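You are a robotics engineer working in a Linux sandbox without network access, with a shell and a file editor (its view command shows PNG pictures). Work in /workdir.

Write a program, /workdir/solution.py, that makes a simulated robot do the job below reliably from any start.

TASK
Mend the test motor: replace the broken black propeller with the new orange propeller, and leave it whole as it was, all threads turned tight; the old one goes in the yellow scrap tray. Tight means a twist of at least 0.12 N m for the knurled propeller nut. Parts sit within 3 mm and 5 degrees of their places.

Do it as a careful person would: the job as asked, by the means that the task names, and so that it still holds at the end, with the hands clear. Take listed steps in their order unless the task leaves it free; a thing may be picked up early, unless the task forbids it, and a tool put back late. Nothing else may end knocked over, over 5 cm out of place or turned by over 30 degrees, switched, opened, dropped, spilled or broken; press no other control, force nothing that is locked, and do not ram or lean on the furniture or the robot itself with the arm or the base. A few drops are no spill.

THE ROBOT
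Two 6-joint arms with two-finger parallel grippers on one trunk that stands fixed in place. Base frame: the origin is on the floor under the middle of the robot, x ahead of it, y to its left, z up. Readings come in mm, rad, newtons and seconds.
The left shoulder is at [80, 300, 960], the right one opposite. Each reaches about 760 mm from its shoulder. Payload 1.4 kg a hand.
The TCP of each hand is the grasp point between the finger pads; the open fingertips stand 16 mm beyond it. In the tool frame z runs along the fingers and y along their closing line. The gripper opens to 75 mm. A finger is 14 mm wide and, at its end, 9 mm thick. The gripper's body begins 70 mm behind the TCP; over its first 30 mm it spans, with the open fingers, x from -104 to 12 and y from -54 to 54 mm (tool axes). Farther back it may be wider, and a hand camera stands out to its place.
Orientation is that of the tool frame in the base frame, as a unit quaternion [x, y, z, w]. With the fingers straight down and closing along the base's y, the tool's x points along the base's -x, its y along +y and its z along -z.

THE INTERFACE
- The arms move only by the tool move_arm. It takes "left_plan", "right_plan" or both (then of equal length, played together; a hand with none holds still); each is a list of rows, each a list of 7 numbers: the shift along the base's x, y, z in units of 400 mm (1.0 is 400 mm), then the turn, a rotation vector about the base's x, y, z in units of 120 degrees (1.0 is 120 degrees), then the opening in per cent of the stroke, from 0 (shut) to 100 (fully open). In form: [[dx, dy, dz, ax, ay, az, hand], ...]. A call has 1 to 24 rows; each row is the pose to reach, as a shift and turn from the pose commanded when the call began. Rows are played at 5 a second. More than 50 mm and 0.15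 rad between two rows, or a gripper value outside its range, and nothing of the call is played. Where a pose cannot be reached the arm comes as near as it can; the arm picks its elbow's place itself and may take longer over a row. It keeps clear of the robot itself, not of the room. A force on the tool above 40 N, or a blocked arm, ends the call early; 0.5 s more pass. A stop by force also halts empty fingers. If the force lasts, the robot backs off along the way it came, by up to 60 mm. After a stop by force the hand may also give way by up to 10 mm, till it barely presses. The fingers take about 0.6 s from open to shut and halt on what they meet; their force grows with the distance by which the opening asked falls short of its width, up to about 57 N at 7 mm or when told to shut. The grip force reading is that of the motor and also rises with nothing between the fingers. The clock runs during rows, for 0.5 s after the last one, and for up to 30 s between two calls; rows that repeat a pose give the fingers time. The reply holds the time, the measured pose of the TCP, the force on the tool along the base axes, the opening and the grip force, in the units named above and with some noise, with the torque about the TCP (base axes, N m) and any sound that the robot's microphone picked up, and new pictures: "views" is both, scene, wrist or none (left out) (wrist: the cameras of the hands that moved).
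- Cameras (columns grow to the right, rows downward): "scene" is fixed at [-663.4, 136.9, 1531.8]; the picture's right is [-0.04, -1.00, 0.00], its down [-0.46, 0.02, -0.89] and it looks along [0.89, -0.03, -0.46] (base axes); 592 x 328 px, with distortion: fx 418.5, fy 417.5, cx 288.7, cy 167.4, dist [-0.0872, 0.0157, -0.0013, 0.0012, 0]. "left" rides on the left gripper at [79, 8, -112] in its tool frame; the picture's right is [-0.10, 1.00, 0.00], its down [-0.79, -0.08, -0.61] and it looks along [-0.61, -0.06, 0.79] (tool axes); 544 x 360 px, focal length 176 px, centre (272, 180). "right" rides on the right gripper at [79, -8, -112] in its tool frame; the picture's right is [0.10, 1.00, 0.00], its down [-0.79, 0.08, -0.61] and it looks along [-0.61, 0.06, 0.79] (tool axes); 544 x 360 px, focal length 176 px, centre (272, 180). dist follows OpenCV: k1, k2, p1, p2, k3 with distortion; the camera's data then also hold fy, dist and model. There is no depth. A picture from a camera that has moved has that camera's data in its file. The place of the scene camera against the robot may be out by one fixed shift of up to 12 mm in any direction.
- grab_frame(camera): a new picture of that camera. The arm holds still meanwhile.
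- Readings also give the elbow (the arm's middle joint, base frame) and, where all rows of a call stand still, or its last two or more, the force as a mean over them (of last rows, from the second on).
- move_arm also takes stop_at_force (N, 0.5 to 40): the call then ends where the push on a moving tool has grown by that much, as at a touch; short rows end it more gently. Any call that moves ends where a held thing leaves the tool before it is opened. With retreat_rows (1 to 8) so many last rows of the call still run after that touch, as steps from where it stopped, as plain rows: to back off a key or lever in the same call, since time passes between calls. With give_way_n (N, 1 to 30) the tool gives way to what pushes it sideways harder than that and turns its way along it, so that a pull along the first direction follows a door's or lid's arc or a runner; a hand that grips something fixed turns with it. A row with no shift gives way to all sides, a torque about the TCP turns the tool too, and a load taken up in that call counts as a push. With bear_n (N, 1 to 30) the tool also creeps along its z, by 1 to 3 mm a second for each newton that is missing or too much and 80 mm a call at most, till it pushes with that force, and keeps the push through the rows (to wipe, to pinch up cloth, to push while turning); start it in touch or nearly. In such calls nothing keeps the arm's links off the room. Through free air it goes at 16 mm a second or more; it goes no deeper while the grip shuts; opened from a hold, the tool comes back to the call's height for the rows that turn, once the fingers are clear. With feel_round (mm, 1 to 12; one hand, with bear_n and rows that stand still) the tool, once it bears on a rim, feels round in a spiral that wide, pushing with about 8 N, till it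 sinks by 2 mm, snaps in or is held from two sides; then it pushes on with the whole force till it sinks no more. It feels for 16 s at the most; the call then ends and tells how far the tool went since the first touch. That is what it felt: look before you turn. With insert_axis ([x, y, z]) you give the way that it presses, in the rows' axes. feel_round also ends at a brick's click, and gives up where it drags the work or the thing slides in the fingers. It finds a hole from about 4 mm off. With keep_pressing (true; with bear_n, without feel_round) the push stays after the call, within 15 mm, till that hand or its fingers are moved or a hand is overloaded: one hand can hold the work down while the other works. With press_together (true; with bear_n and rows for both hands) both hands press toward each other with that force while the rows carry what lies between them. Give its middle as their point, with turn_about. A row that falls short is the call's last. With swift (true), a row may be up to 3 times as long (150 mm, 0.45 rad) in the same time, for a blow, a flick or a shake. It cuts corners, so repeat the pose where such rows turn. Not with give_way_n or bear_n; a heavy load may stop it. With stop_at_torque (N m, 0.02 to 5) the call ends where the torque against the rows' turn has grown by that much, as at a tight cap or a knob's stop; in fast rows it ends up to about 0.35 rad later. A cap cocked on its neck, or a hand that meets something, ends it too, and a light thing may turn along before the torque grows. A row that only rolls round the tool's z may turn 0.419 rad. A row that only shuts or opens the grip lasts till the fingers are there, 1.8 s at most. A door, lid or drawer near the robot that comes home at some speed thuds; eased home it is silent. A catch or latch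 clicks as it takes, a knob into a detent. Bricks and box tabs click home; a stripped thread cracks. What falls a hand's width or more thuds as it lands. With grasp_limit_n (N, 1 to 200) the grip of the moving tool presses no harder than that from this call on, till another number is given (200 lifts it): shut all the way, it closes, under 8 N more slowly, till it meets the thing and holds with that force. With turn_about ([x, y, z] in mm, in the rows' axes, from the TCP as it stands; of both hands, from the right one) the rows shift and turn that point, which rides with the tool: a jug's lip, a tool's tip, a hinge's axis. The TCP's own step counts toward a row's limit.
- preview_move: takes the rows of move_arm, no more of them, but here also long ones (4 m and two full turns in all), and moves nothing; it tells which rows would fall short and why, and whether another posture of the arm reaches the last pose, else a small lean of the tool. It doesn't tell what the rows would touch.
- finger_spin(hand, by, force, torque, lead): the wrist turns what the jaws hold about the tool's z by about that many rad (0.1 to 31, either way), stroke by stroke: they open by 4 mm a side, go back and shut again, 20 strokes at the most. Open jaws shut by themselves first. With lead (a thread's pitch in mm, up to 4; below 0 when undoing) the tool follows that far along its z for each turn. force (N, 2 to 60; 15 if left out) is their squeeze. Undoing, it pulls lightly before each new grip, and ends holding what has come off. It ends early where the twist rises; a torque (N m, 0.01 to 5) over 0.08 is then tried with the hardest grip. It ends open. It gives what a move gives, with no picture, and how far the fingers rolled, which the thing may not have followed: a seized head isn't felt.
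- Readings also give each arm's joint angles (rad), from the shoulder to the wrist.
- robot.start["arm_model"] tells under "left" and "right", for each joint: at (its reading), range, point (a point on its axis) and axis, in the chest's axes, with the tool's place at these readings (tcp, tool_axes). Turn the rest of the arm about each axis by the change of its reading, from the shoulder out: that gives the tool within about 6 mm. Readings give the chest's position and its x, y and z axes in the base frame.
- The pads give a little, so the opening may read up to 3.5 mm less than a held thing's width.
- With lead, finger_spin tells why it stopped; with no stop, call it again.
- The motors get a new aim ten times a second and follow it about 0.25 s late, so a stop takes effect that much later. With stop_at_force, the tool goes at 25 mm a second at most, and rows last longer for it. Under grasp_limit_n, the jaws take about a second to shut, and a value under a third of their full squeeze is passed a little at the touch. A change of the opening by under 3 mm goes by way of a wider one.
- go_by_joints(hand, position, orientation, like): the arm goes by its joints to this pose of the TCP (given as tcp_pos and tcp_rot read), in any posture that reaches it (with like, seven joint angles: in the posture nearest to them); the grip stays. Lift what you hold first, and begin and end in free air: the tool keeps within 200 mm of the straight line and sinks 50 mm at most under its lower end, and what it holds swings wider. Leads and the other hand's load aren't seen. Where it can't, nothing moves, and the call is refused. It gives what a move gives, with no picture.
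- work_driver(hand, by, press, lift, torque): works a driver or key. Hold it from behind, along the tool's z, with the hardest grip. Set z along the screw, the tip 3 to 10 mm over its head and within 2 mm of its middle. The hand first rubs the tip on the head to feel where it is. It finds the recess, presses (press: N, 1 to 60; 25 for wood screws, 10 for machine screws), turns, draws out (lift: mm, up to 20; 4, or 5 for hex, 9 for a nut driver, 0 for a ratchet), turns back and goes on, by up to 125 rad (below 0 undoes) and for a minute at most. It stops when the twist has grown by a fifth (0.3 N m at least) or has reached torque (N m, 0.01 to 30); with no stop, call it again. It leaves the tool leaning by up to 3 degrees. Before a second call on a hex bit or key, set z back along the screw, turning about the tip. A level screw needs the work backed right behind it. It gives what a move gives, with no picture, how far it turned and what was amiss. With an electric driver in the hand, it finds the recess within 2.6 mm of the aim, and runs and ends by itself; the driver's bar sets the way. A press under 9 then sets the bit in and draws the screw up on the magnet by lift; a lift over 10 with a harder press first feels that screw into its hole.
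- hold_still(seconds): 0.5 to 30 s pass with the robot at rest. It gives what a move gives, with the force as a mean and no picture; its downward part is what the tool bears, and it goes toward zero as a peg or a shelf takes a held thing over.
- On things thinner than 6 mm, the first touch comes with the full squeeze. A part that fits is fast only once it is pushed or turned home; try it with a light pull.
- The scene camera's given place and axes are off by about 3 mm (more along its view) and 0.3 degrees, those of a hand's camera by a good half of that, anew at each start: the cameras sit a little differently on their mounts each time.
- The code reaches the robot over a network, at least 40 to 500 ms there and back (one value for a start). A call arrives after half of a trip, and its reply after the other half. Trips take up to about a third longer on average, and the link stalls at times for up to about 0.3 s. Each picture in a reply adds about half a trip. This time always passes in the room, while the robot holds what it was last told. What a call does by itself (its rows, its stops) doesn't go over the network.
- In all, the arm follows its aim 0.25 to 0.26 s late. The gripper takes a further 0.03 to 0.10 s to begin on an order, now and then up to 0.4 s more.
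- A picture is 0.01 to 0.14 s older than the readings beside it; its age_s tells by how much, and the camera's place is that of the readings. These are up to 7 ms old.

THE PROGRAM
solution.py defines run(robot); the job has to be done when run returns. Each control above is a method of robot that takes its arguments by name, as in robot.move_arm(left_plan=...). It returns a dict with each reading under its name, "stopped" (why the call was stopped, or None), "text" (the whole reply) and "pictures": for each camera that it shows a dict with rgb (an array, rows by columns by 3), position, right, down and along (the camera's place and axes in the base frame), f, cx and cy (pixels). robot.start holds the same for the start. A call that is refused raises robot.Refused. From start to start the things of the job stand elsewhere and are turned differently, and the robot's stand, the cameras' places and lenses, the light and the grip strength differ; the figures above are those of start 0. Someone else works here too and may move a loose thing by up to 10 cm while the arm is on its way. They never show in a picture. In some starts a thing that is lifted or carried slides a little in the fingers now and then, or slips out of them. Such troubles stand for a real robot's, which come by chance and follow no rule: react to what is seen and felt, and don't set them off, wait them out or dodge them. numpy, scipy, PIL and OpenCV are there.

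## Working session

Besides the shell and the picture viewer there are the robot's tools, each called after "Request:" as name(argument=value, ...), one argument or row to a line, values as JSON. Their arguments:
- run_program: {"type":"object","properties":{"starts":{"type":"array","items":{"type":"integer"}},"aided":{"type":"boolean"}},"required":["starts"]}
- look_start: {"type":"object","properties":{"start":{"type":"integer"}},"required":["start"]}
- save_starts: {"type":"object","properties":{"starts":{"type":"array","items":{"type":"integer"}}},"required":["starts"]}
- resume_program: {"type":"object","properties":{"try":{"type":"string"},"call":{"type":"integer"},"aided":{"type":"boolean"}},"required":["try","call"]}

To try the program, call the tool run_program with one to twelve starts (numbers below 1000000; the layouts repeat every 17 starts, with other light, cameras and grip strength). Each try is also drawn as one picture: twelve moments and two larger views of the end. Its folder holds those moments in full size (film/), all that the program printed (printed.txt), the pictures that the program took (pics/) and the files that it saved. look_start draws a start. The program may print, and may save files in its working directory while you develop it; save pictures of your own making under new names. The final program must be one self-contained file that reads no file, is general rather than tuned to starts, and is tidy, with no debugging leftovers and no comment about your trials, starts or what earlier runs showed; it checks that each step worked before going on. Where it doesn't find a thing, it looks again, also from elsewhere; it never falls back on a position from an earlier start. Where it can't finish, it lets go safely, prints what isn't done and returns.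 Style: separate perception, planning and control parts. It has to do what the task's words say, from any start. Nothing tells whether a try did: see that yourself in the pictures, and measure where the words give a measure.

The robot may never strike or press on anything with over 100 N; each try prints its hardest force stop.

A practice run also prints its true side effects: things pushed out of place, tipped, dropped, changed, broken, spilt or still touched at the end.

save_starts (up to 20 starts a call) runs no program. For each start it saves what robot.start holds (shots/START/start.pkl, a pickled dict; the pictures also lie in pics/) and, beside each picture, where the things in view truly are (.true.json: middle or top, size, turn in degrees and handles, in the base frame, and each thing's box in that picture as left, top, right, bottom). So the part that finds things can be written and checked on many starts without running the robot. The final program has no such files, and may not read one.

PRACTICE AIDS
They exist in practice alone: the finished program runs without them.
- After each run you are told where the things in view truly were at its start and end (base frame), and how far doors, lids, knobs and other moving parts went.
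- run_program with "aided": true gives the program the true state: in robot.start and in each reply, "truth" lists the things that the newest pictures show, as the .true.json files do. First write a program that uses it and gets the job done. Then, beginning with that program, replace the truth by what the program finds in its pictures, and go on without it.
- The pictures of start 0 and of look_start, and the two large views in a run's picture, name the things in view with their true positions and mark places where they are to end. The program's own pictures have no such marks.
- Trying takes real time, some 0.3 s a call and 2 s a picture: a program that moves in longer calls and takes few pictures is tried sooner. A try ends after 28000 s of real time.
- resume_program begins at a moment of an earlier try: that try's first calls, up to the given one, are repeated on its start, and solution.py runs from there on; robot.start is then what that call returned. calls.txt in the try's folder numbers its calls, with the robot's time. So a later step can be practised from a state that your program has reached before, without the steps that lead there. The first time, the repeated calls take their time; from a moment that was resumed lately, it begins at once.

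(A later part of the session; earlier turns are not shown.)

View /workdir/dev/m.png

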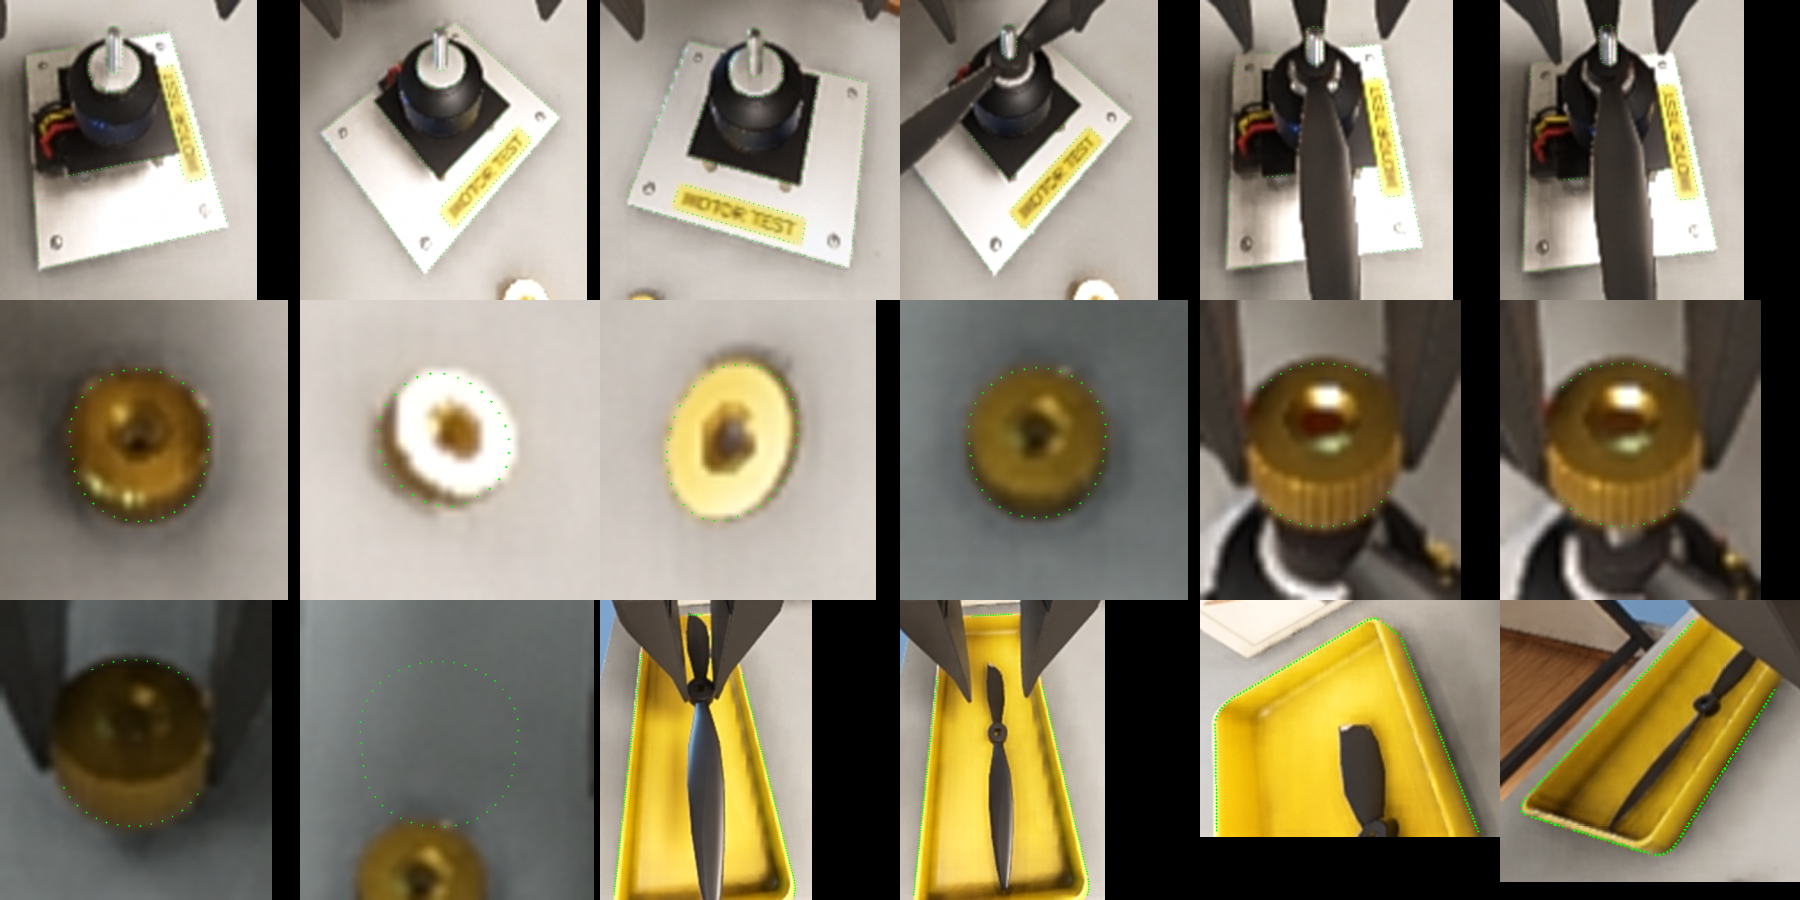

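```bash
cd /workdir; ls; ls src dev runs; cat src/a_geometry.py src/b_shapes.py
```

```text
dev
pics
runs
shots
solution.py
src
start0
dev:
__pycache__
ba.py
core.py
fingers.pkl
kin.py
lib.py
m-1.png
m.png
m1.png
m2.png
mont.py
sheet.py
sheet_left0.png
sheet_left1.png
sheet_right0.png
sheet_right1.png
sheet_scene0.png
sheet_scene1.png
standfits.pkl
t1.py
t10.py
t11.py
t2.py
t3.py
t4.py
t5.py
t6.py
t7.py
t8.py
t9.py
tr.py
u1.py
u2.py
u3.py
u4.py
vis.py
x1.py
x2.py
x3.py

runs:
002_start1
003_start4
004_start4
004_start8
005_start8
006_start4
007_start4
008_start4
010_start0
010_start1
010_start11
010_start12
010_start14
010_start15
010_start16
010_start2
010_start6
010_start9
011_start14
011_start4
012_start14
012_start4
013_start4

src:
__pycache__
a_geometry.py
b_shapes.py
c_perception.py
e_control.py
"""Mend the test motor: swap its broken black propeller for the orange one.

Lengths are in mm and angles in rad. Once the motor stand has been found, all
places are given in its frame: the origin lies on the table under the shaft,
x points away from the label and z up.
"""
from collections import namedtuple
from functools import cached_property

import cv2
import numpy as np
from scipy.spatial.transform import Rotation

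# =============================================================================
# Geometry
# =============================================================================

UP = np.array([0.0, 0.0, 1.0])
FINGERS_DOWN = np.diag([-1.0, 1.0, -1.0])


def norm(vectors):
    return np.linalg.norm(vectors, axis=-1)


def unit(vector):
    return np.asarray(vector, float) / max(norm(vector), 1e-9)


def turn(vector):
    """Rotation matrix of a rotation vector."""
    return cv2.Rodrigues(np.asarray(vector, float))[0]


def rotvec(matrix):
    return Rotation.from_matrix(matrix).as_rotvec()


def pose(place=(0, 0, 0), axes=np.eye(3)):
    frame = np.eye(4)
    frame[:3, :3], frame[:3, 3] = axes, place
    return frame


def level(place, yaw=0.0):
    """Pose of an upright thing."""
    return pose(place, turn(UP * yaw))


def inverse(frame):
    return pose(-frame[:3, :3].T @ frame[:3, 3], frame[:3, :3].T)


def carry(frame, points):
    return np.asarray(points, float) @ frame[:3, :3].T + frame[:3, 3]


def raised(frame, height):
    return pose(UP * height) @ frame


def nudge(step):
    """Pose of a six-vector: a shift and a rotation vector."""
    return pose(step[:3], turn(step[3:]))


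def twist(frame):
    return np.r_[frame[:3, 3], rotvec(frame[:3, :3])]


def between(start, end, share):
    swing = rotvec(end[:3, :3] @ start[:3, :3].T)
    return pose(start[:3, 3] + share * (end - start)[:3, 3], turn(share * swing) @ start[:3, :3])


def heading(vector):
    return np.arctan2(vector[1], vector[0])


def wrap(angle, period=2 * np.pi):
    return (angle + period / 2) % period - period / 2


def tilt(frame):
    """Angle between a frame's z and the vertical."""
    return np.arccos(np.clip(frame[2, 2], -1, 1))


def spread(*sigmas):
    return np.diag(np.square(sigmas, dtype=float))


def box(x0, x1, y0, y1, z0, z1):
    return np.array([(x, y, z) for x in (x0, x1) for y in (y0, y1) for z in (z0, z1)], float)


def lathe(*profile, count=40):
    """Points of a solid of revolution about z, from (radius, height) pairs."""
    angles = np.arange(count) * 2 * np.pi / count
    return np.concatenate([np.c_[r * np.cos(angles), r * np.sin(angles), np.full(count, z)]
                           for r, z in profile])


class Chain:
    """Kinematics of one arm, in the base frame."""

    JOINTS = [0, 1, 3, 4, 5, 6]
    WEIGHTS = np.array([1, 1, 1, 200, 200, 200.0])

    def __init__(self, start, side):
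        model, chest = start["arm_model"][side], np.array(start["chest position"])
        self.home = np.array(model["at"])[self.JOINTS]
        self.limits = np.array(model["range"])[self.JOINTS]
        self.points = np.array(model["point"])[self.JOINTS] + chest
        self.axes = np.array([unit(model["axis"][joint]) for joint in self.JOINTS])
        self.tool = pose(model["tcp"] + chest, turn(rotvec(np.transpose(model["tool_axes"]))))

    def motion(self, joints):
        """The tool's pose and its Jacobian."""
        rotation, shift, points, axes = np.eye(3), np.zeros(3), [], []
        for point, axis, angle in zip(self.points, self.axes, joints - self.home):
            points.append(rotation @ point + shift)
            axes.append(rotation @ axis)
            rotation = rotation @ turn(axis * angle)
            shift = points[-1] - rotation @ point
        tool = pose(shift, rotation) @ self.tool
        return tool, np.c_[np.cross(axes, tool[:3, 3] - points), axes].T

    def pose(self, joints):
        return self.motion(joints)[0]

    def solve(self, goal, joints):
        """The joint angles near `joints` that reach a pose, or None."""
        for _ in range(30):
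            tool, jacobian = self.motion(joints)
            miss = np.r_[(goal - tool)[:3, 3], rotvec(goal[:3, :3] @ tool[:3, :3].T)] * self.WEIGHTS
            if norm(miss) < 0.02:
                return joints
            jacobian = jacobian * self.WEIGHTS[:, None]
            step = np.linalg.solve(jacobian.T @ jacobian + 4 * np.eye(6), jacobian.T @ miss)
            joints = joints + step * min(1, 0.4 / np.abs(step).max())
        return None

    def margin(self, joints):
        """How far the joints are from their limits."""
        return min((joints - self.limits[:, 0]).min(), (self.limits[:, 1] - joints).min())


# =============================================================================
# What the things look like
# =============================================================================

# A shape is a list of convex pieces, the later ones in front. `cue` names the
# colour that fades at a piece's outline; a piece without one only hides others.
# A `line` is an open outline, given point by point.
Piece = namedtuple("Piece", "points cue line", defaults=(None, False))

TABLE_HEIGHT = 740.0
SEAT = 98.0
HUB_HEIGHT, HUB_RADIUS, BLADE_LENGTH = 11.0, 8.0, 101.5
NUT_HEIGHT, NUT_RADIUS = 12.0, 11.4
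CONE_HEIGHT, CONE_RADIUS = 42.0, 17.3
NUT_SEAT = SEAT + HUB_HEIGHT
CONE_SEAT = 110.0
SHAFT_TOP = 128.0
FINGERTIP = 17.0
FULL_OPENING = 75.0

LABEL = box(-46, -33.5, -34.9, 34.9, 7.3, 7.3)
STAND = [
    Piece(box(-50, 50, -60, 60, 7.3, 7.3), "bright"),
    Piece(LABEL, "yellow"),
    *[Piece(box(x - 3, x + 3, y - 3, y + 3, 6, 46)) for x in (-22, 22) for y in (-22, 22)],
    Piece(box(-27.3, 27.9, -27.6, 27.6, 44.4, 47.7), "dark"),
    Piece(box(22, 52, -17, 17, 20, 58)),
    Piece(lathe((21, 50), (21, 84), (8, 92))),
]
CONE = [Piece(lathe((CONE_RADIUS, 0.4), (17.2, 16), (15.3, 24), (12.9, 30), (9.8, 35),
                    (6.5, 39), (4.1, 41), (0.5, CONE_HEIGHT)), "red")]
NUT = [Piece(lathe((NUT_RADIUS, 0), (NUT_RADIUS, NUT_HEIGHT)), "yellow")]

# The left hand's fingers as its camera sees them when fully open, in the tool frame.
FINGER_OUTLINES = (
    np.array([[6.0, -62.22, -54.78], [6.23, -58.19, -45.98], [6.29, -50.15, -27.28],
              [6.1, -43.95, -10.97], [6.16, -42.4, -0.91], [5.94, -40.88, 8.97],
              [5.2, -40.1, 15.17], [3.08, -39.01, 17.09], [-0.05, -38.53, 16.45],
              [-4.49, -37.6, 13.64], [-17.26, -37.86, 1.67], [-26.92, -37.86, -13.06],
              [-35.49, -37.74, -26.09], [-44.86, -37.57, -41.12]]),
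    np.array([[6.39, 60.37, -61.57], [6.22, 59.54, -49.4], [6.03, 51.41, -29.84],
              [6.06, 44.26, -12.79], [5.87, 42.4, -0.93], [5.58, 40.82, 8.84],
              [4.76, 40.45, 15.04], [3.47, 38.61, 17.56], [-0.08, 37.92, 16.66],
              [-4.01, 37.01, 12.17], [-15.57, 36.77, -2.18], [-21.94, 36.93, -11.89],
              [-27.51, 37.07, -20.5], [-34.87, 37.13, -32.92]]),
)


def finger_outlines(side, opening):
    mirror = [1, 1 if side == "left" else -1, 1]
    return [(points + [0, sign * (opening - FULL_OPENING) / 2, 0]) * mirror
            for points, sign in zip(FINGER_OUTLINES, (-1, 1))]


def placed(frame, shape):
    return [piece._replace(points=carry(frame, piece.points)) for piece in shape]


def plain(shape):
    return [piece._replace(cue=None) for piece in shape]
```

```bash
cd /workdir; cat src/c_perception.py
```

```text
# =============================================================================
# Perception
# =============================================================================

# A shape fitted to a picture: its pose, what the picture tells about that pose
# (an information matrix), and the share of its outline that was found.
Match = namedtuple("Match", "pose information score", defaults=(np.zeros((6, 6)), 0.0))


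def hull(pixels):
    return cv2.convexHull(pixels.astype(np.float32), returnPoints=False)[:, 0]


def camera_pose(picture):
    axes = np.c_[picture["right"], picture["down"], picture["along"]]
    return pose(picture["position"], turn(rotvec(axes)))


class View:
    """A picture of a hand camera, with the camera's pose and what the hand hides."""

    def __init__(self, picture, camera):
        self.rgb, self.camera = picture["rgb"], camera
        self.focal, self.centre = picture["f"], np.array([picture["cx"], picture["cy"]]) - 0.5
        self.size = np.array(self.rgb.shape[1::-1])
        self.hidden = np.zeros(self.rgb.shape[:2], bool)

    @cached_property
    def colours(self):
        """Red, green and blue, balanced on the grey parts of the picture."""
        image = self.rgb.astype(np.float32)
        value = image.mean(2)
        grey = (value > 90) & (image.max(2) < 245) & (np.ptp(image, axis=2) < 0.25 * value)
        if grey.sum() > 500:
            image /= np.median(image[grey] / value[grey][:, None], axis=0)
        return image.transpose(2, 0, 1)

    @cached_property
    def cues(self):
        red, green, blue = self.colours
        value = (red + green + blue) / 3
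        return {"bright": value, "dark": -value, "red": red - green, "orange": red - 0.7 * blue,
                "yellow": (red + green) / 2 - blue, "blue": blue - (red + green) / 2}

    def mask(self, colour):
        """The pixels of one colour."""
        red, green, blue = self.colours
        masks = {"red": (green < 0.5 * red) & (green - blue < 0.14 * red) & (red > 60),
                 "yellow": (blue < 0.7 * green) & (green > 0.62 * red) & (red > 50)}
        return masks[colour] & ~self.hidden

    def blobs(self, colour, least):
        """Middle and area of each patch of a colour, the largest first."""
        _, _, stats, middles = cv2.connectedComponentsWithStats(self.mask(colour).astype(np.uint8))
        found = [(middle, area) for middle, area in zip(middles[1:], stats[1:, 4]) if area >= least]
        return sorted(found, key=lambda blob: -blob[1])

    def covered(self, points, colour):
        """The share of a convex piece's picture that shows a colour."""
        area = np.zeros(self.hidden.shape, np.uint8)
        self.paint(area, points)
        return np.sum(self.mask(colour)[area > 0]) / max(area.sum(), 1)

    def hide_hand(self, tool, side, opening):
        mask = np.zeros(self.hidden.shape, np.uint8)
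        for finger in finger_outlines(side, opening):
            root = [[8, finger[-1, 1], -70], [8, finger[0, 1], -72], [-100, finger[-1, 1], -50]]
            self.paint(mask, carry(tool, np.r_[finger, root]))
        body = np.r_[box(12, 12, -64, 64, -88, -70), box(-104, -104, -64, 64, -88, -48)]
        self.paint(mask, carry(tool, body))
        self.hidden |= cv2.dilate(mask, np.ones((5, 5))) > 0

    def paint(self, mask, points, value=1, border=1):
        pixels = self.project(points)
        polygon = np.round(pixels[hull(pixels)] * 8).astype(np.int32)
        cv2.fillPoly(mask, [polygon], value, shift=3)
        cv2.polylines(mask, [polygon], True, value, border, shift=3)

    def local(self, points):
        return carry(inverse(self.camera), points)

    def project(self, points):
        seen = self.local(points)
        return seen[..., :2] / np.maximum(seen[..., 2:], 5) * self.focal + self.centre

    def ray(self, pixel):
        return self.camera[:3, :3] @ unit(np.r_[(pixel - self.centre) / self.focal, 1])

    def on_plane(self, pixel, height):
        """Where a pixel's ray meets a level plane."""
        ray = self.ray(pixel)
        return self.camera[:3, 3] + ray * (height - self.camera[2, 3]) / min(ray[2], -0.05)

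    def inside(self, pixels):
        return ((pixels >= 3) & (pixels < self.size - 4)).all(-1)

    def sample(self, image, pixels):
        pixels = pixels.astype(np.float32)
        return cv2.remap(image, pixels[..., 0], pixels[..., 1], cv2.INTER_LINEAR,
                         borderMode=cv2.BORDER_REPLICATE)

    def outline(self, frame, shape):
        """Points on a shape's visible outline, their outward normals in the picture and their cues."""
        layers = np.zeros(self.hidden.shape, np.uint8)
        found = [(np.zeros((0, 3)), np.zeros((0, 2)), np.zeros(0, int))]
        for layer, piece in enumerate(shape, 1):
            points = carry(frame, piece.points)
            depth, pixels = self.local(points)[:, 2], self.project(points)
            if depth.min() < 10:
                continue
            self.paint(layers, points, layer, border=3)
            if piece.cue is None:
                continue
            if piece.line:
                way = 1 if cv2.contourArea(pixels.astype(np.float32), True) > 0 else -1
                order = np.arange(len(points))[::way]
            else:
                order = np.r_[hull(pixels), hull(pixels)[0]]
            sides = np.diff(pixels[order], axis=0)
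            lengths = norm(sides)
            ends = np.r_[0, np.cumsum(lengths)]
            along = np.arange(1.0, ends[-1], 2.0)
            side = np.searchsorted(ends, along, "right") - 1
            share = (along - ends[side]) / lengths[side]
            off_corner = (lengths[side] < 8) | (np.minimum(share, 1 - share) * lengths[side] > 1.5)
            side, share = side[off_corner], share[off_corner]
            first, second = order[side], order[side + 1]
            share = share / (share + (1 - share) * depth[second] / depth[first])
            found.append((piece.points[first] + (piece.points[second] - piece.points[first]) * share[:, None],
                          sides[side, ::-1] * [1, -1] / lengths[side, None], np.full(len(side), layer)))
        points, normals, layer = map(np.concatenate, zip(*found))
        pixels = np.round(self.project(carry(frame, points))).astype(int)
        layers[self.hidden] = 255
        seen = self.inside(pixels)
        seen[seen] = layers[pixels[seen, 1], pixels[seen, 0]] <= layer[seen]
        return points[seen], normals[seen], np.array([shape[k - 1].cue for k in layer[seen]])

    def edges(self, pixels, normals, cues, reach):
        """Distance along each normal to the nearest good edge, and that edge's strength."""
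        steps = np.arange(-reach - 1, reach + 1.01, 0.25)
        lines = pixels[:, None] + steps[:, None] * normals[:, None]
        aside = 0.8 * normals[:, None, ::-1] * [1, -1]
        profile = np.zeros(lines.shape[:2])
        for cue in set(cues):
            own = cues == cue
            profile[own] = np.mean([self.sample(self.cues[cue], lines[own] + k * aside[own])
                                    for k in (-1, 0, 1)], axis=0)
        fall, steps = profile[:, :-6] - profile[:, 6:], steps[3:-3]
        peaks = np.zeros_like(fall)
        peaks[:, 1:-1] = fall[:, 1:-1] * ((fall[:, 1:-1] >= fall[:, :-2]) & (fall[:, 1:-1] > fall[:, 2:]))
        best = (peaks * np.exp(-0.5 * (steps / reach) ** 2)).argmax(1)[:, None]
        strength = np.take_along_axis(peaks, best, 1)
        near = np.clip(best + np.arange(-4, 5), 0, len(steps) - 1)
        weights = np.maximum(np.take_along_axis(fall, near, 1) - 0.7 * strength, 0) + 1e-6
        return (weights * steps[near]).sum(1) / weights.sum(1), strength[:, 0]

    def slide(self, frame, shape, reach):
        """Shift a shape across the picture, by up to `reach` pixels, to where it fits best."""
        points, normals, cues = self.outline(frame, shape)
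        if len(points) < 8:
            return frame
        pixels = self.project(carry(frame, points))
        steps = np.arange(-reach, reach + 0.1, 1.5)
        shifts = np.stack(np.meshgrid(steps, steps), -1).reshape(-1, 2)
        support = np.zeros(len(shifts))
        for cue in set(cues):
            moved, out = pixels[cues == cue, None] + shifts, 1.5 * normals[cues == cue, None]
            fall = self.sample(self.cues[cue], moved - out) - self.sample(self.cues[cue], moved + out)
            support += np.clip(fall - 6, 0, 30).sum(0)
        shift = shifts[(support * (1 - 0.1 * (norm(shifts) / reach) ** 2)).argmax()]
        depth = self.local(carry(frame, points))[:, 2].mean()
        return pose(self.camera[:3, :2] @ shift * depth / self.focal) @ frame

    def fit(self, guess, shape, doubt, start=None, reaches=(5, 3, 2, 2)):
        """Fit a shape's outline to the picture. `doubt` is the covariance of `guess`, in its own axes."""
        frame, prior = guess if start is None else start, np.linalg.inv(doubt)
        for reach in reaches:
            points, normals, cues = self.outline(frame, shape)
            if len(points) < 8:
                return Match(frame)
            pixels = self.project(carry(frame, points))
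            distance, strength = self.edges(pixels, normals, cues, reach)
            goals = pixels + distance[:, None] * normals
            for scale in (reach / 2, reach / 4, reach / 4):
                seen = self.local(carry(frame, points))
                miss = ((goals - self.project(carry(frame, points))) * normals).sum(1)
                pull = np.c_[normals, -(normals * seen[:, :2]).sum(1) / seen[:, 2]] * self.focal / seen[:, 2:]
                pull = pull @ self.camera[:3, :3].T @ frame[:3, :3]
                slopes = np.c_[pull, np.cross(points, pull)]
                weights = np.clip((strength - 5) / 15, 0, 1) / (1 + (miss / scale) ** 2)
                information = slopes.T @ (slopes * weights[:, None])
                push = slopes.T @ (weights * miss) - prior @ twist(inverse(guess) @ frame)
                frame = frame @ nudge(np.linalg.solve(information + prior, push))
        return Match(frame, information, np.mean((np.abs(miss) < 0.8) & (strength > 8)))


def best(matches):
    return max(matches, key=lambda match: match.score, default=Match(None))


def measure_mount(picture, mount, side, opening):
    """The camera's true pose on the hand, from how it sees the fingers."""
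    shape = [Piece(finger, "dark", True) for finger in finger_outlines(side, opening)]
    match = View(picture, mount).fit(np.eye(4), shape, spread(2, 2, 2, 0.002, 0.002, 0.002), reaches=(8, 5, 3, 2))
    return Match(inverse(match.pose) @ mount, score=match.score)


def find_stand(view):
    """The motor stand in the base frame, from a red patch that may be its nose cone."""
    shape = STAND + placed(level(UP * CONE_SEAT), CONE)
    middle, matches = CONE_SEAT + CONE_HEIGHT / 2, []
    for pixel, area in view.blobs("red", 40):
        cone = view.on_plane(pixel, TABLE_HEIGHT + middle)
        size = np.sqrt(area) * view.local(cone)[2] / view.focal
        if not (20 < size < 55 and norm(cone[:2]) < 800):
            continue
        for yaw in np.radians(np.arange(0, 360, 15)):
            guess = level(cone - UP * middle, yaw)
            match = view.fit(guess, shape, spread(20, 20, 20, 0.06, 0.06, 0.15),
                             view.slide(guess, STAND, 12), (8, 5, 3, 2))
            if view.covered(carry(match.pose, LABEL), "yellow") > 0.3:
                matches.append(match)
    return best(matches)


class Calibration:
    """Where a hand truly is, in the frame of the stand.

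    The offsets of the six joint readings, the stand's place and yaw and a shift of
    the hand on its wrist are estimated from sights of the stand, those from
    postures like the present one counting most.
    """

    DOUBT = np.array([0.02, 0.02, 0.02, 0.06, 0.06, 0.06, 40, 40, 10, 0.1, 1.5, 1.5, 2.5])

    def __init__(self, chain, mount, stand=np.eye(4)):
        self.chain, self.mount, self.sights = chain, mount, []
        self.prior = np.r_[np.zeros(6), stand[:3, 3], heading(stand[:, 0]), np.zeros(3)]
        self.values = self.prior.copy()
        self.covariance = spread(*self.DOUBT)

    @property
    def base(self):
        return inverse(level(self.values[6:9], self.values[9]))

    @property
    def offsets(self):
        return self.values[:6]

    def tool(self, joints):
        return self.base @ self.chain.pose(joints + self.offsets) @ pose(self.values[10:])

    def joints(self, tool, near):
        """The readings at which the tool has a pose, or None."""
        joints = self.chain.solve(inverse(self.base) @ tool @ pose(-self.values[10:]), near + self.offsets)
        return None if joints is None else joints - self.offsets

    def slopes(self, joints):
        """How the camera moves about the stand's origin as each estimated value grows."""
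        tool, jacobian = self.chain.motion(joints + self.offsets)
        axes = self.base[:3, :3]
        spins = axes @ jacobian[3:]
        shifts = axes @ jacobian[:3] + np.cross(carry(self.base, tool[:3, 3]), spins.T).T
        return np.block([[shifts, -axes, np.zeros((3, 1)), axes @ tool[:3, :3]],
                         [spins, np.zeros((3, 3)), -UP[:, None], np.zeros((3, 3))]])

    def doubt(self, joints):
        """Covariance of the stand's apparent pose in a new picture."""
        slopes = self.slopes(joints)
        return (slopes @ self.covariance @ slopes.T + slopes[:, :6] @ slopes[:, :6].T * 0.006 ** 2
                + spread(0.5, 0.5, 0.5, 0.002, 0.002, 0.002))

    def add(self, joints, camera, match):
        """Take in where the stand was seen by a camera that was thought to be at `camera`."""
        self.sights.append((joints, inverse(camera) @ match.pose, match.information))
        for _ in range(3):
            information = np.diag(self.DOUBT ** -2.0)
            push = information @ (self.prior - self.values)
            for age, (posture, stand, told) in enumerate(reversed(self.sights)):
                slopes = self.slopes(posture)
                play = 0.0003 + 0.0025 * np.sqrt(age) + 0.004 * min(norm(posture - joints), 1)
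                noise = slopes[:, :6] @ slopes[:, :6].T * play ** 2 + spread(0.1, 0.1, 0.1, 1e-3, 1e-3, 1e-3)
                weight = told @ np.linalg.inv(np.eye(6) + noise @ told)
                information += slopes.T @ weight @ slopes
                push -= slopes.T @ weight @ twist(self.tool(posture) @ self.mount @ stand)
            self.covariance = np.linalg.inv(information)
            self.values = self.values + self.covariance @ push
```

```bash
cd /workdir; cat src/e_control.py
```

```text
# =============================================================================
# Control
# =============================================================================

class Trouble(Exception):
    """A step of the job could not be done."""


class Arm:
    """Moves one arm in the calibrated frame, making up for the friction of its joints.

    A joint comes to rest short of its aim by `band` on the side it came from, and
    off by a slowly changing `bias`; both are learned from the moves in free air.
    """

    STIFFNESS = np.array([80, 80, 80, 10, 10, 10.0])
    BACKLASH = np.array([0.002, 0, 0, 0, 0, 0])
    ROW_SHIFT, ROW_TURN, MOST_ROWS = 48.0, 0.145, 24

    def __init__(self, robot, side):
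        self.robot, self.side = robot, side
        self.chain = Chain(robot.start, side)
        picture = robot.start["pictures"][side]
        given = inverse(self.chain.pose(self.chain.home)) @ camera_pose(picture)
        self.mount = measure_mount(picture, given, side, robot.start[side + "_opening"]).pose
        self.calibration = Calibration(self.chain, self.mount)
        self.aim, self.bias, self.lean = self.chain.home, np.zeros(6), np.zeros(6)
        self.motors, self.slack = self.chain.home, np.zeros(6)
        self.band = np.array([6, 12, 11, 7, 6, 7]) * 1e-3
        self.stroke = 100.0
        self.read(robot.start)

    # ---- readings

    def read(self, reply):
        """Take in a reply; the rounded joint angles are sharpened by the TCP's reading."""
        self.reply = reply
        motors = np.array(reply[self.side + "_joint angles"])[Chain.JOINTS]
        tool, jacobian = self.chain.motion(motors)
        shift, miss = jacobian[:3], reply[self.side + "_tcp_pos"] - tool[:3, 3]
        motors += shift.T @ np.linalg.solve(shift @ shift.T + 200 ** 2 * np.eye(3), miss)
        self.slack = np.clip(self.slack + motors - self.motors, -self.BACKLASH, self.BACKLASH)
        self.motors = motors

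    @property
    def joints(self):
        return self.motors - self.slack

    @property
    def tool(self):
        return self.calibration.tool(self.joints)

    @property
    def opening(self):
        return self.reply[self.side + "_opening"]

    @property
    def shoulder(self):
        return carry(self.calibration.base, self.chain.points[0])

    def outward(self, place):
        """The level direction from the shoulder to a place."""
        return unit((np.asarray(place) - self.shoulder) * [1, 1, 0])

    def leaned(self, tool, angle):
        """A tool pose with the fingers swung away from the shoulder."""
        return pose(tool[:3, 3], turn(np.cross(self.outward(tool[:3, 3]), UP) * angle) @ tool[:3, :3])

    def solve(self, goal, near=None, lean=0.9, margin=0.025):
        """The joint readings for a pose, leaned by as little as it takes and `lean` at most, or None."""
        near, angle = self.chain.home if near is None else near, 0.0
        while angle <= lean:
            joints = self.calibration.joints(self.leaned(goal, angle), near)
            lack = 0.2 if joints is None else margin - self.chain.margin(joints)
            if lack <= 0:
                return joints
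            angle += np.clip(0.4 * lack, 0.003, 0.08)
        return None

    # ---- commands

    def send(self, aims, **options):
        """Play a list of joint aims, in as many rows and calls as they need."""
        frames, postures = [self.chain.pose(self.aim)], [self.aim]
        for aim in aims:
            aim = np.clip(aim, self.chain.limits[:, 0] + 0.005, self.chain.limits[:, 1] - 0.005)
            step, last = twist(inverse(frames[-1]) @ self.chain.pose(aim)), postures[-1]
            count = int(max(norm(step[:3]) / self.ROW_SHIFT, norm(step[3:]) / self.ROW_TURN) * 1.02) + 1
            for share in np.arange(1, count + 1) / count:
                postures.append(last + share * (aim - last))
                frames.append(self.chain.pose(postures[-1]))
        for first in range(0, len(frames) - 1, self.MOST_ROWS):
            origin, *batch = frames[first:first + self.MOST_ROWS + 1]
            rows = [[*(frame - origin)[:3, 3] / 400,
                     *rotvec(frame[:3, :3] @ origin[:3, :3].T) / np.radians(120), self.stroke]
                    for frame in batch]
            self.read(self.robot.move_arm(**{self.side + "_plan": np.array(rows).tolist()}, **options))
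            self.aim = postures[first + len(batch)]
            if self.reply["stopped"]:
                self.aim, self.lean = self.joints + self.bias, np.zeros(6)
                return False
        return True

    def follow(self, path, free=True, load=np.zeros(6), **options):
        """Pass through a list of joint readings; `load` is a joint torque to add on top."""
        aims, last = [], self.joints
        for joints in path:
            moving = np.abs(joints - last) > 0.0007
            self.lean = np.where(moving, np.sign(joints - last), self.lean)
            last = np.where(moving, joints, last)
            aims.append(joints + self.bias + self.band * self.lean + load / self.STIFFNESS)
        before = self.joints
        done = self.send(aims + aims[-1:], **options)
        if done:
            swept = np.ptp([before, *path], axis=0) > 0.01
            self.slack = np.where(swept, self.BACKLASH * self.lean, self.slack)
        if done and free:
            short = np.clip(path[-1] - self.joints, -0.015, 0.015)
            self.bias = self.bias + 0.35 * short
            learn = 0.15 * (np.abs(self.joints - before) > 0.003)
            self.band = np.clip(self.band + learn * short * self.lean, 0.002, 0.025)
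        return done

    def line(self, goal, step, start=None):
        """Joint readings along the straight way to a pose, easing in and out."""
        start = self.tool if start is None else start
        way = twist(inverse(start) @ goal)
        count = int(max(norm(way[:3]) / step, norm(way[3:]) / 0.13)) + 1
        shares = np.arange(1, count + 1) / count
        if count > 2:
            shares = np.r_[shares[0] / 2, shares[:-1], 1 - shares[0] / 3, 1]
        path = [self.joints]
        for share in shares:
            path.append(self.solve(between(start, goal, share), path[-1]))
            if path[-1] is None:
                raise Trouble("a pose is out of reach")
        return path[1:]

    def move(self, goal, step=25.0, **options):
        return self.follow(self.line(goal, step), **options)

    def swing(self, joints, pace=0.1):
        """Go to a posture by the joints."""
        start = self.joints
        count = int(np.max(np.abs(joints - start) * [1, 1, 1, 0.7, 0.7, 0.7]) / pace) + 1
        shares = np.r_[0.4, np.arange(1, count), count - 0.3, count] / count
        return self.follow([start + share * (joints - start) for share in shares])

    def settle(self, goal, point=(0, 0, 0), across=0.5, along=1.2, tries=8):
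        """Bring a point that rides with the tool to where it is at `goal`; the wrist does the last bit."""
        axes = self.calibration.tool(self.line(goal, np.inf)[-1])[:3, :3]
        goal = pose(carry(goal, point) - axes @ point, axes)
        for _ in range(tries):
            miss = carry(goal, point) - carry(self.tool, point)
            askew = norm(rotvec(axes @ self.tool[:3, :3].T))
            if abs(miss[2]) > along or norm(miss[:2]) > 3 or askew > 0.025:
                self.move(goal)
            elif norm(miss[:2]) > across:
                jacobian = self.calibration.base[:2, :3] @ self.chain.motion(self.joints)[1][:3, 3:5]
                joints = self.joints.copy()
                joints[3:5] += np.linalg.solve(jacobian, miss[:2])
                self.lean = np.zeros(6)
                self.follow([joints])
            else:
                return True
        return False

    def torques(self, force=(0, 0, 0), moment=(0, 0, 0)):
        """The joint torques with which the tool exerts a force (N) and a moment (N m)."""
        jacobian = self.chain.motion(self.joints + self.calibration.offsets)[1]
        axes = self.calibration.base[:3, :3].T
        return jacobian[:3].T @ axes @ force / 1000 + jacobian[3:].T @ axes @ moment

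    def relax(self):
        """Stop pushing on anything."""
        self.lean = np.zeros(6)
        self.follow([self.joints], free=False)

    def open(self, width):
        self.stroke = min(100.0, 100 * width / FULL_OPENING)
        self.send([self.aim] * 2)

    def shut(self, force):
        self.stroke = 0.0
        self.send([self.aim] * 2, grasp_limit_n=force)

    def snapshot(self):
        """A picture from the hand, at rest."""
        self.send([self.aim], views="wrist")
        view = View(self.reply["pictures"][self.side], self.tool @ self.mount)
        view.hide_hand(self.tool, self.side, self.opening)
        return view
```

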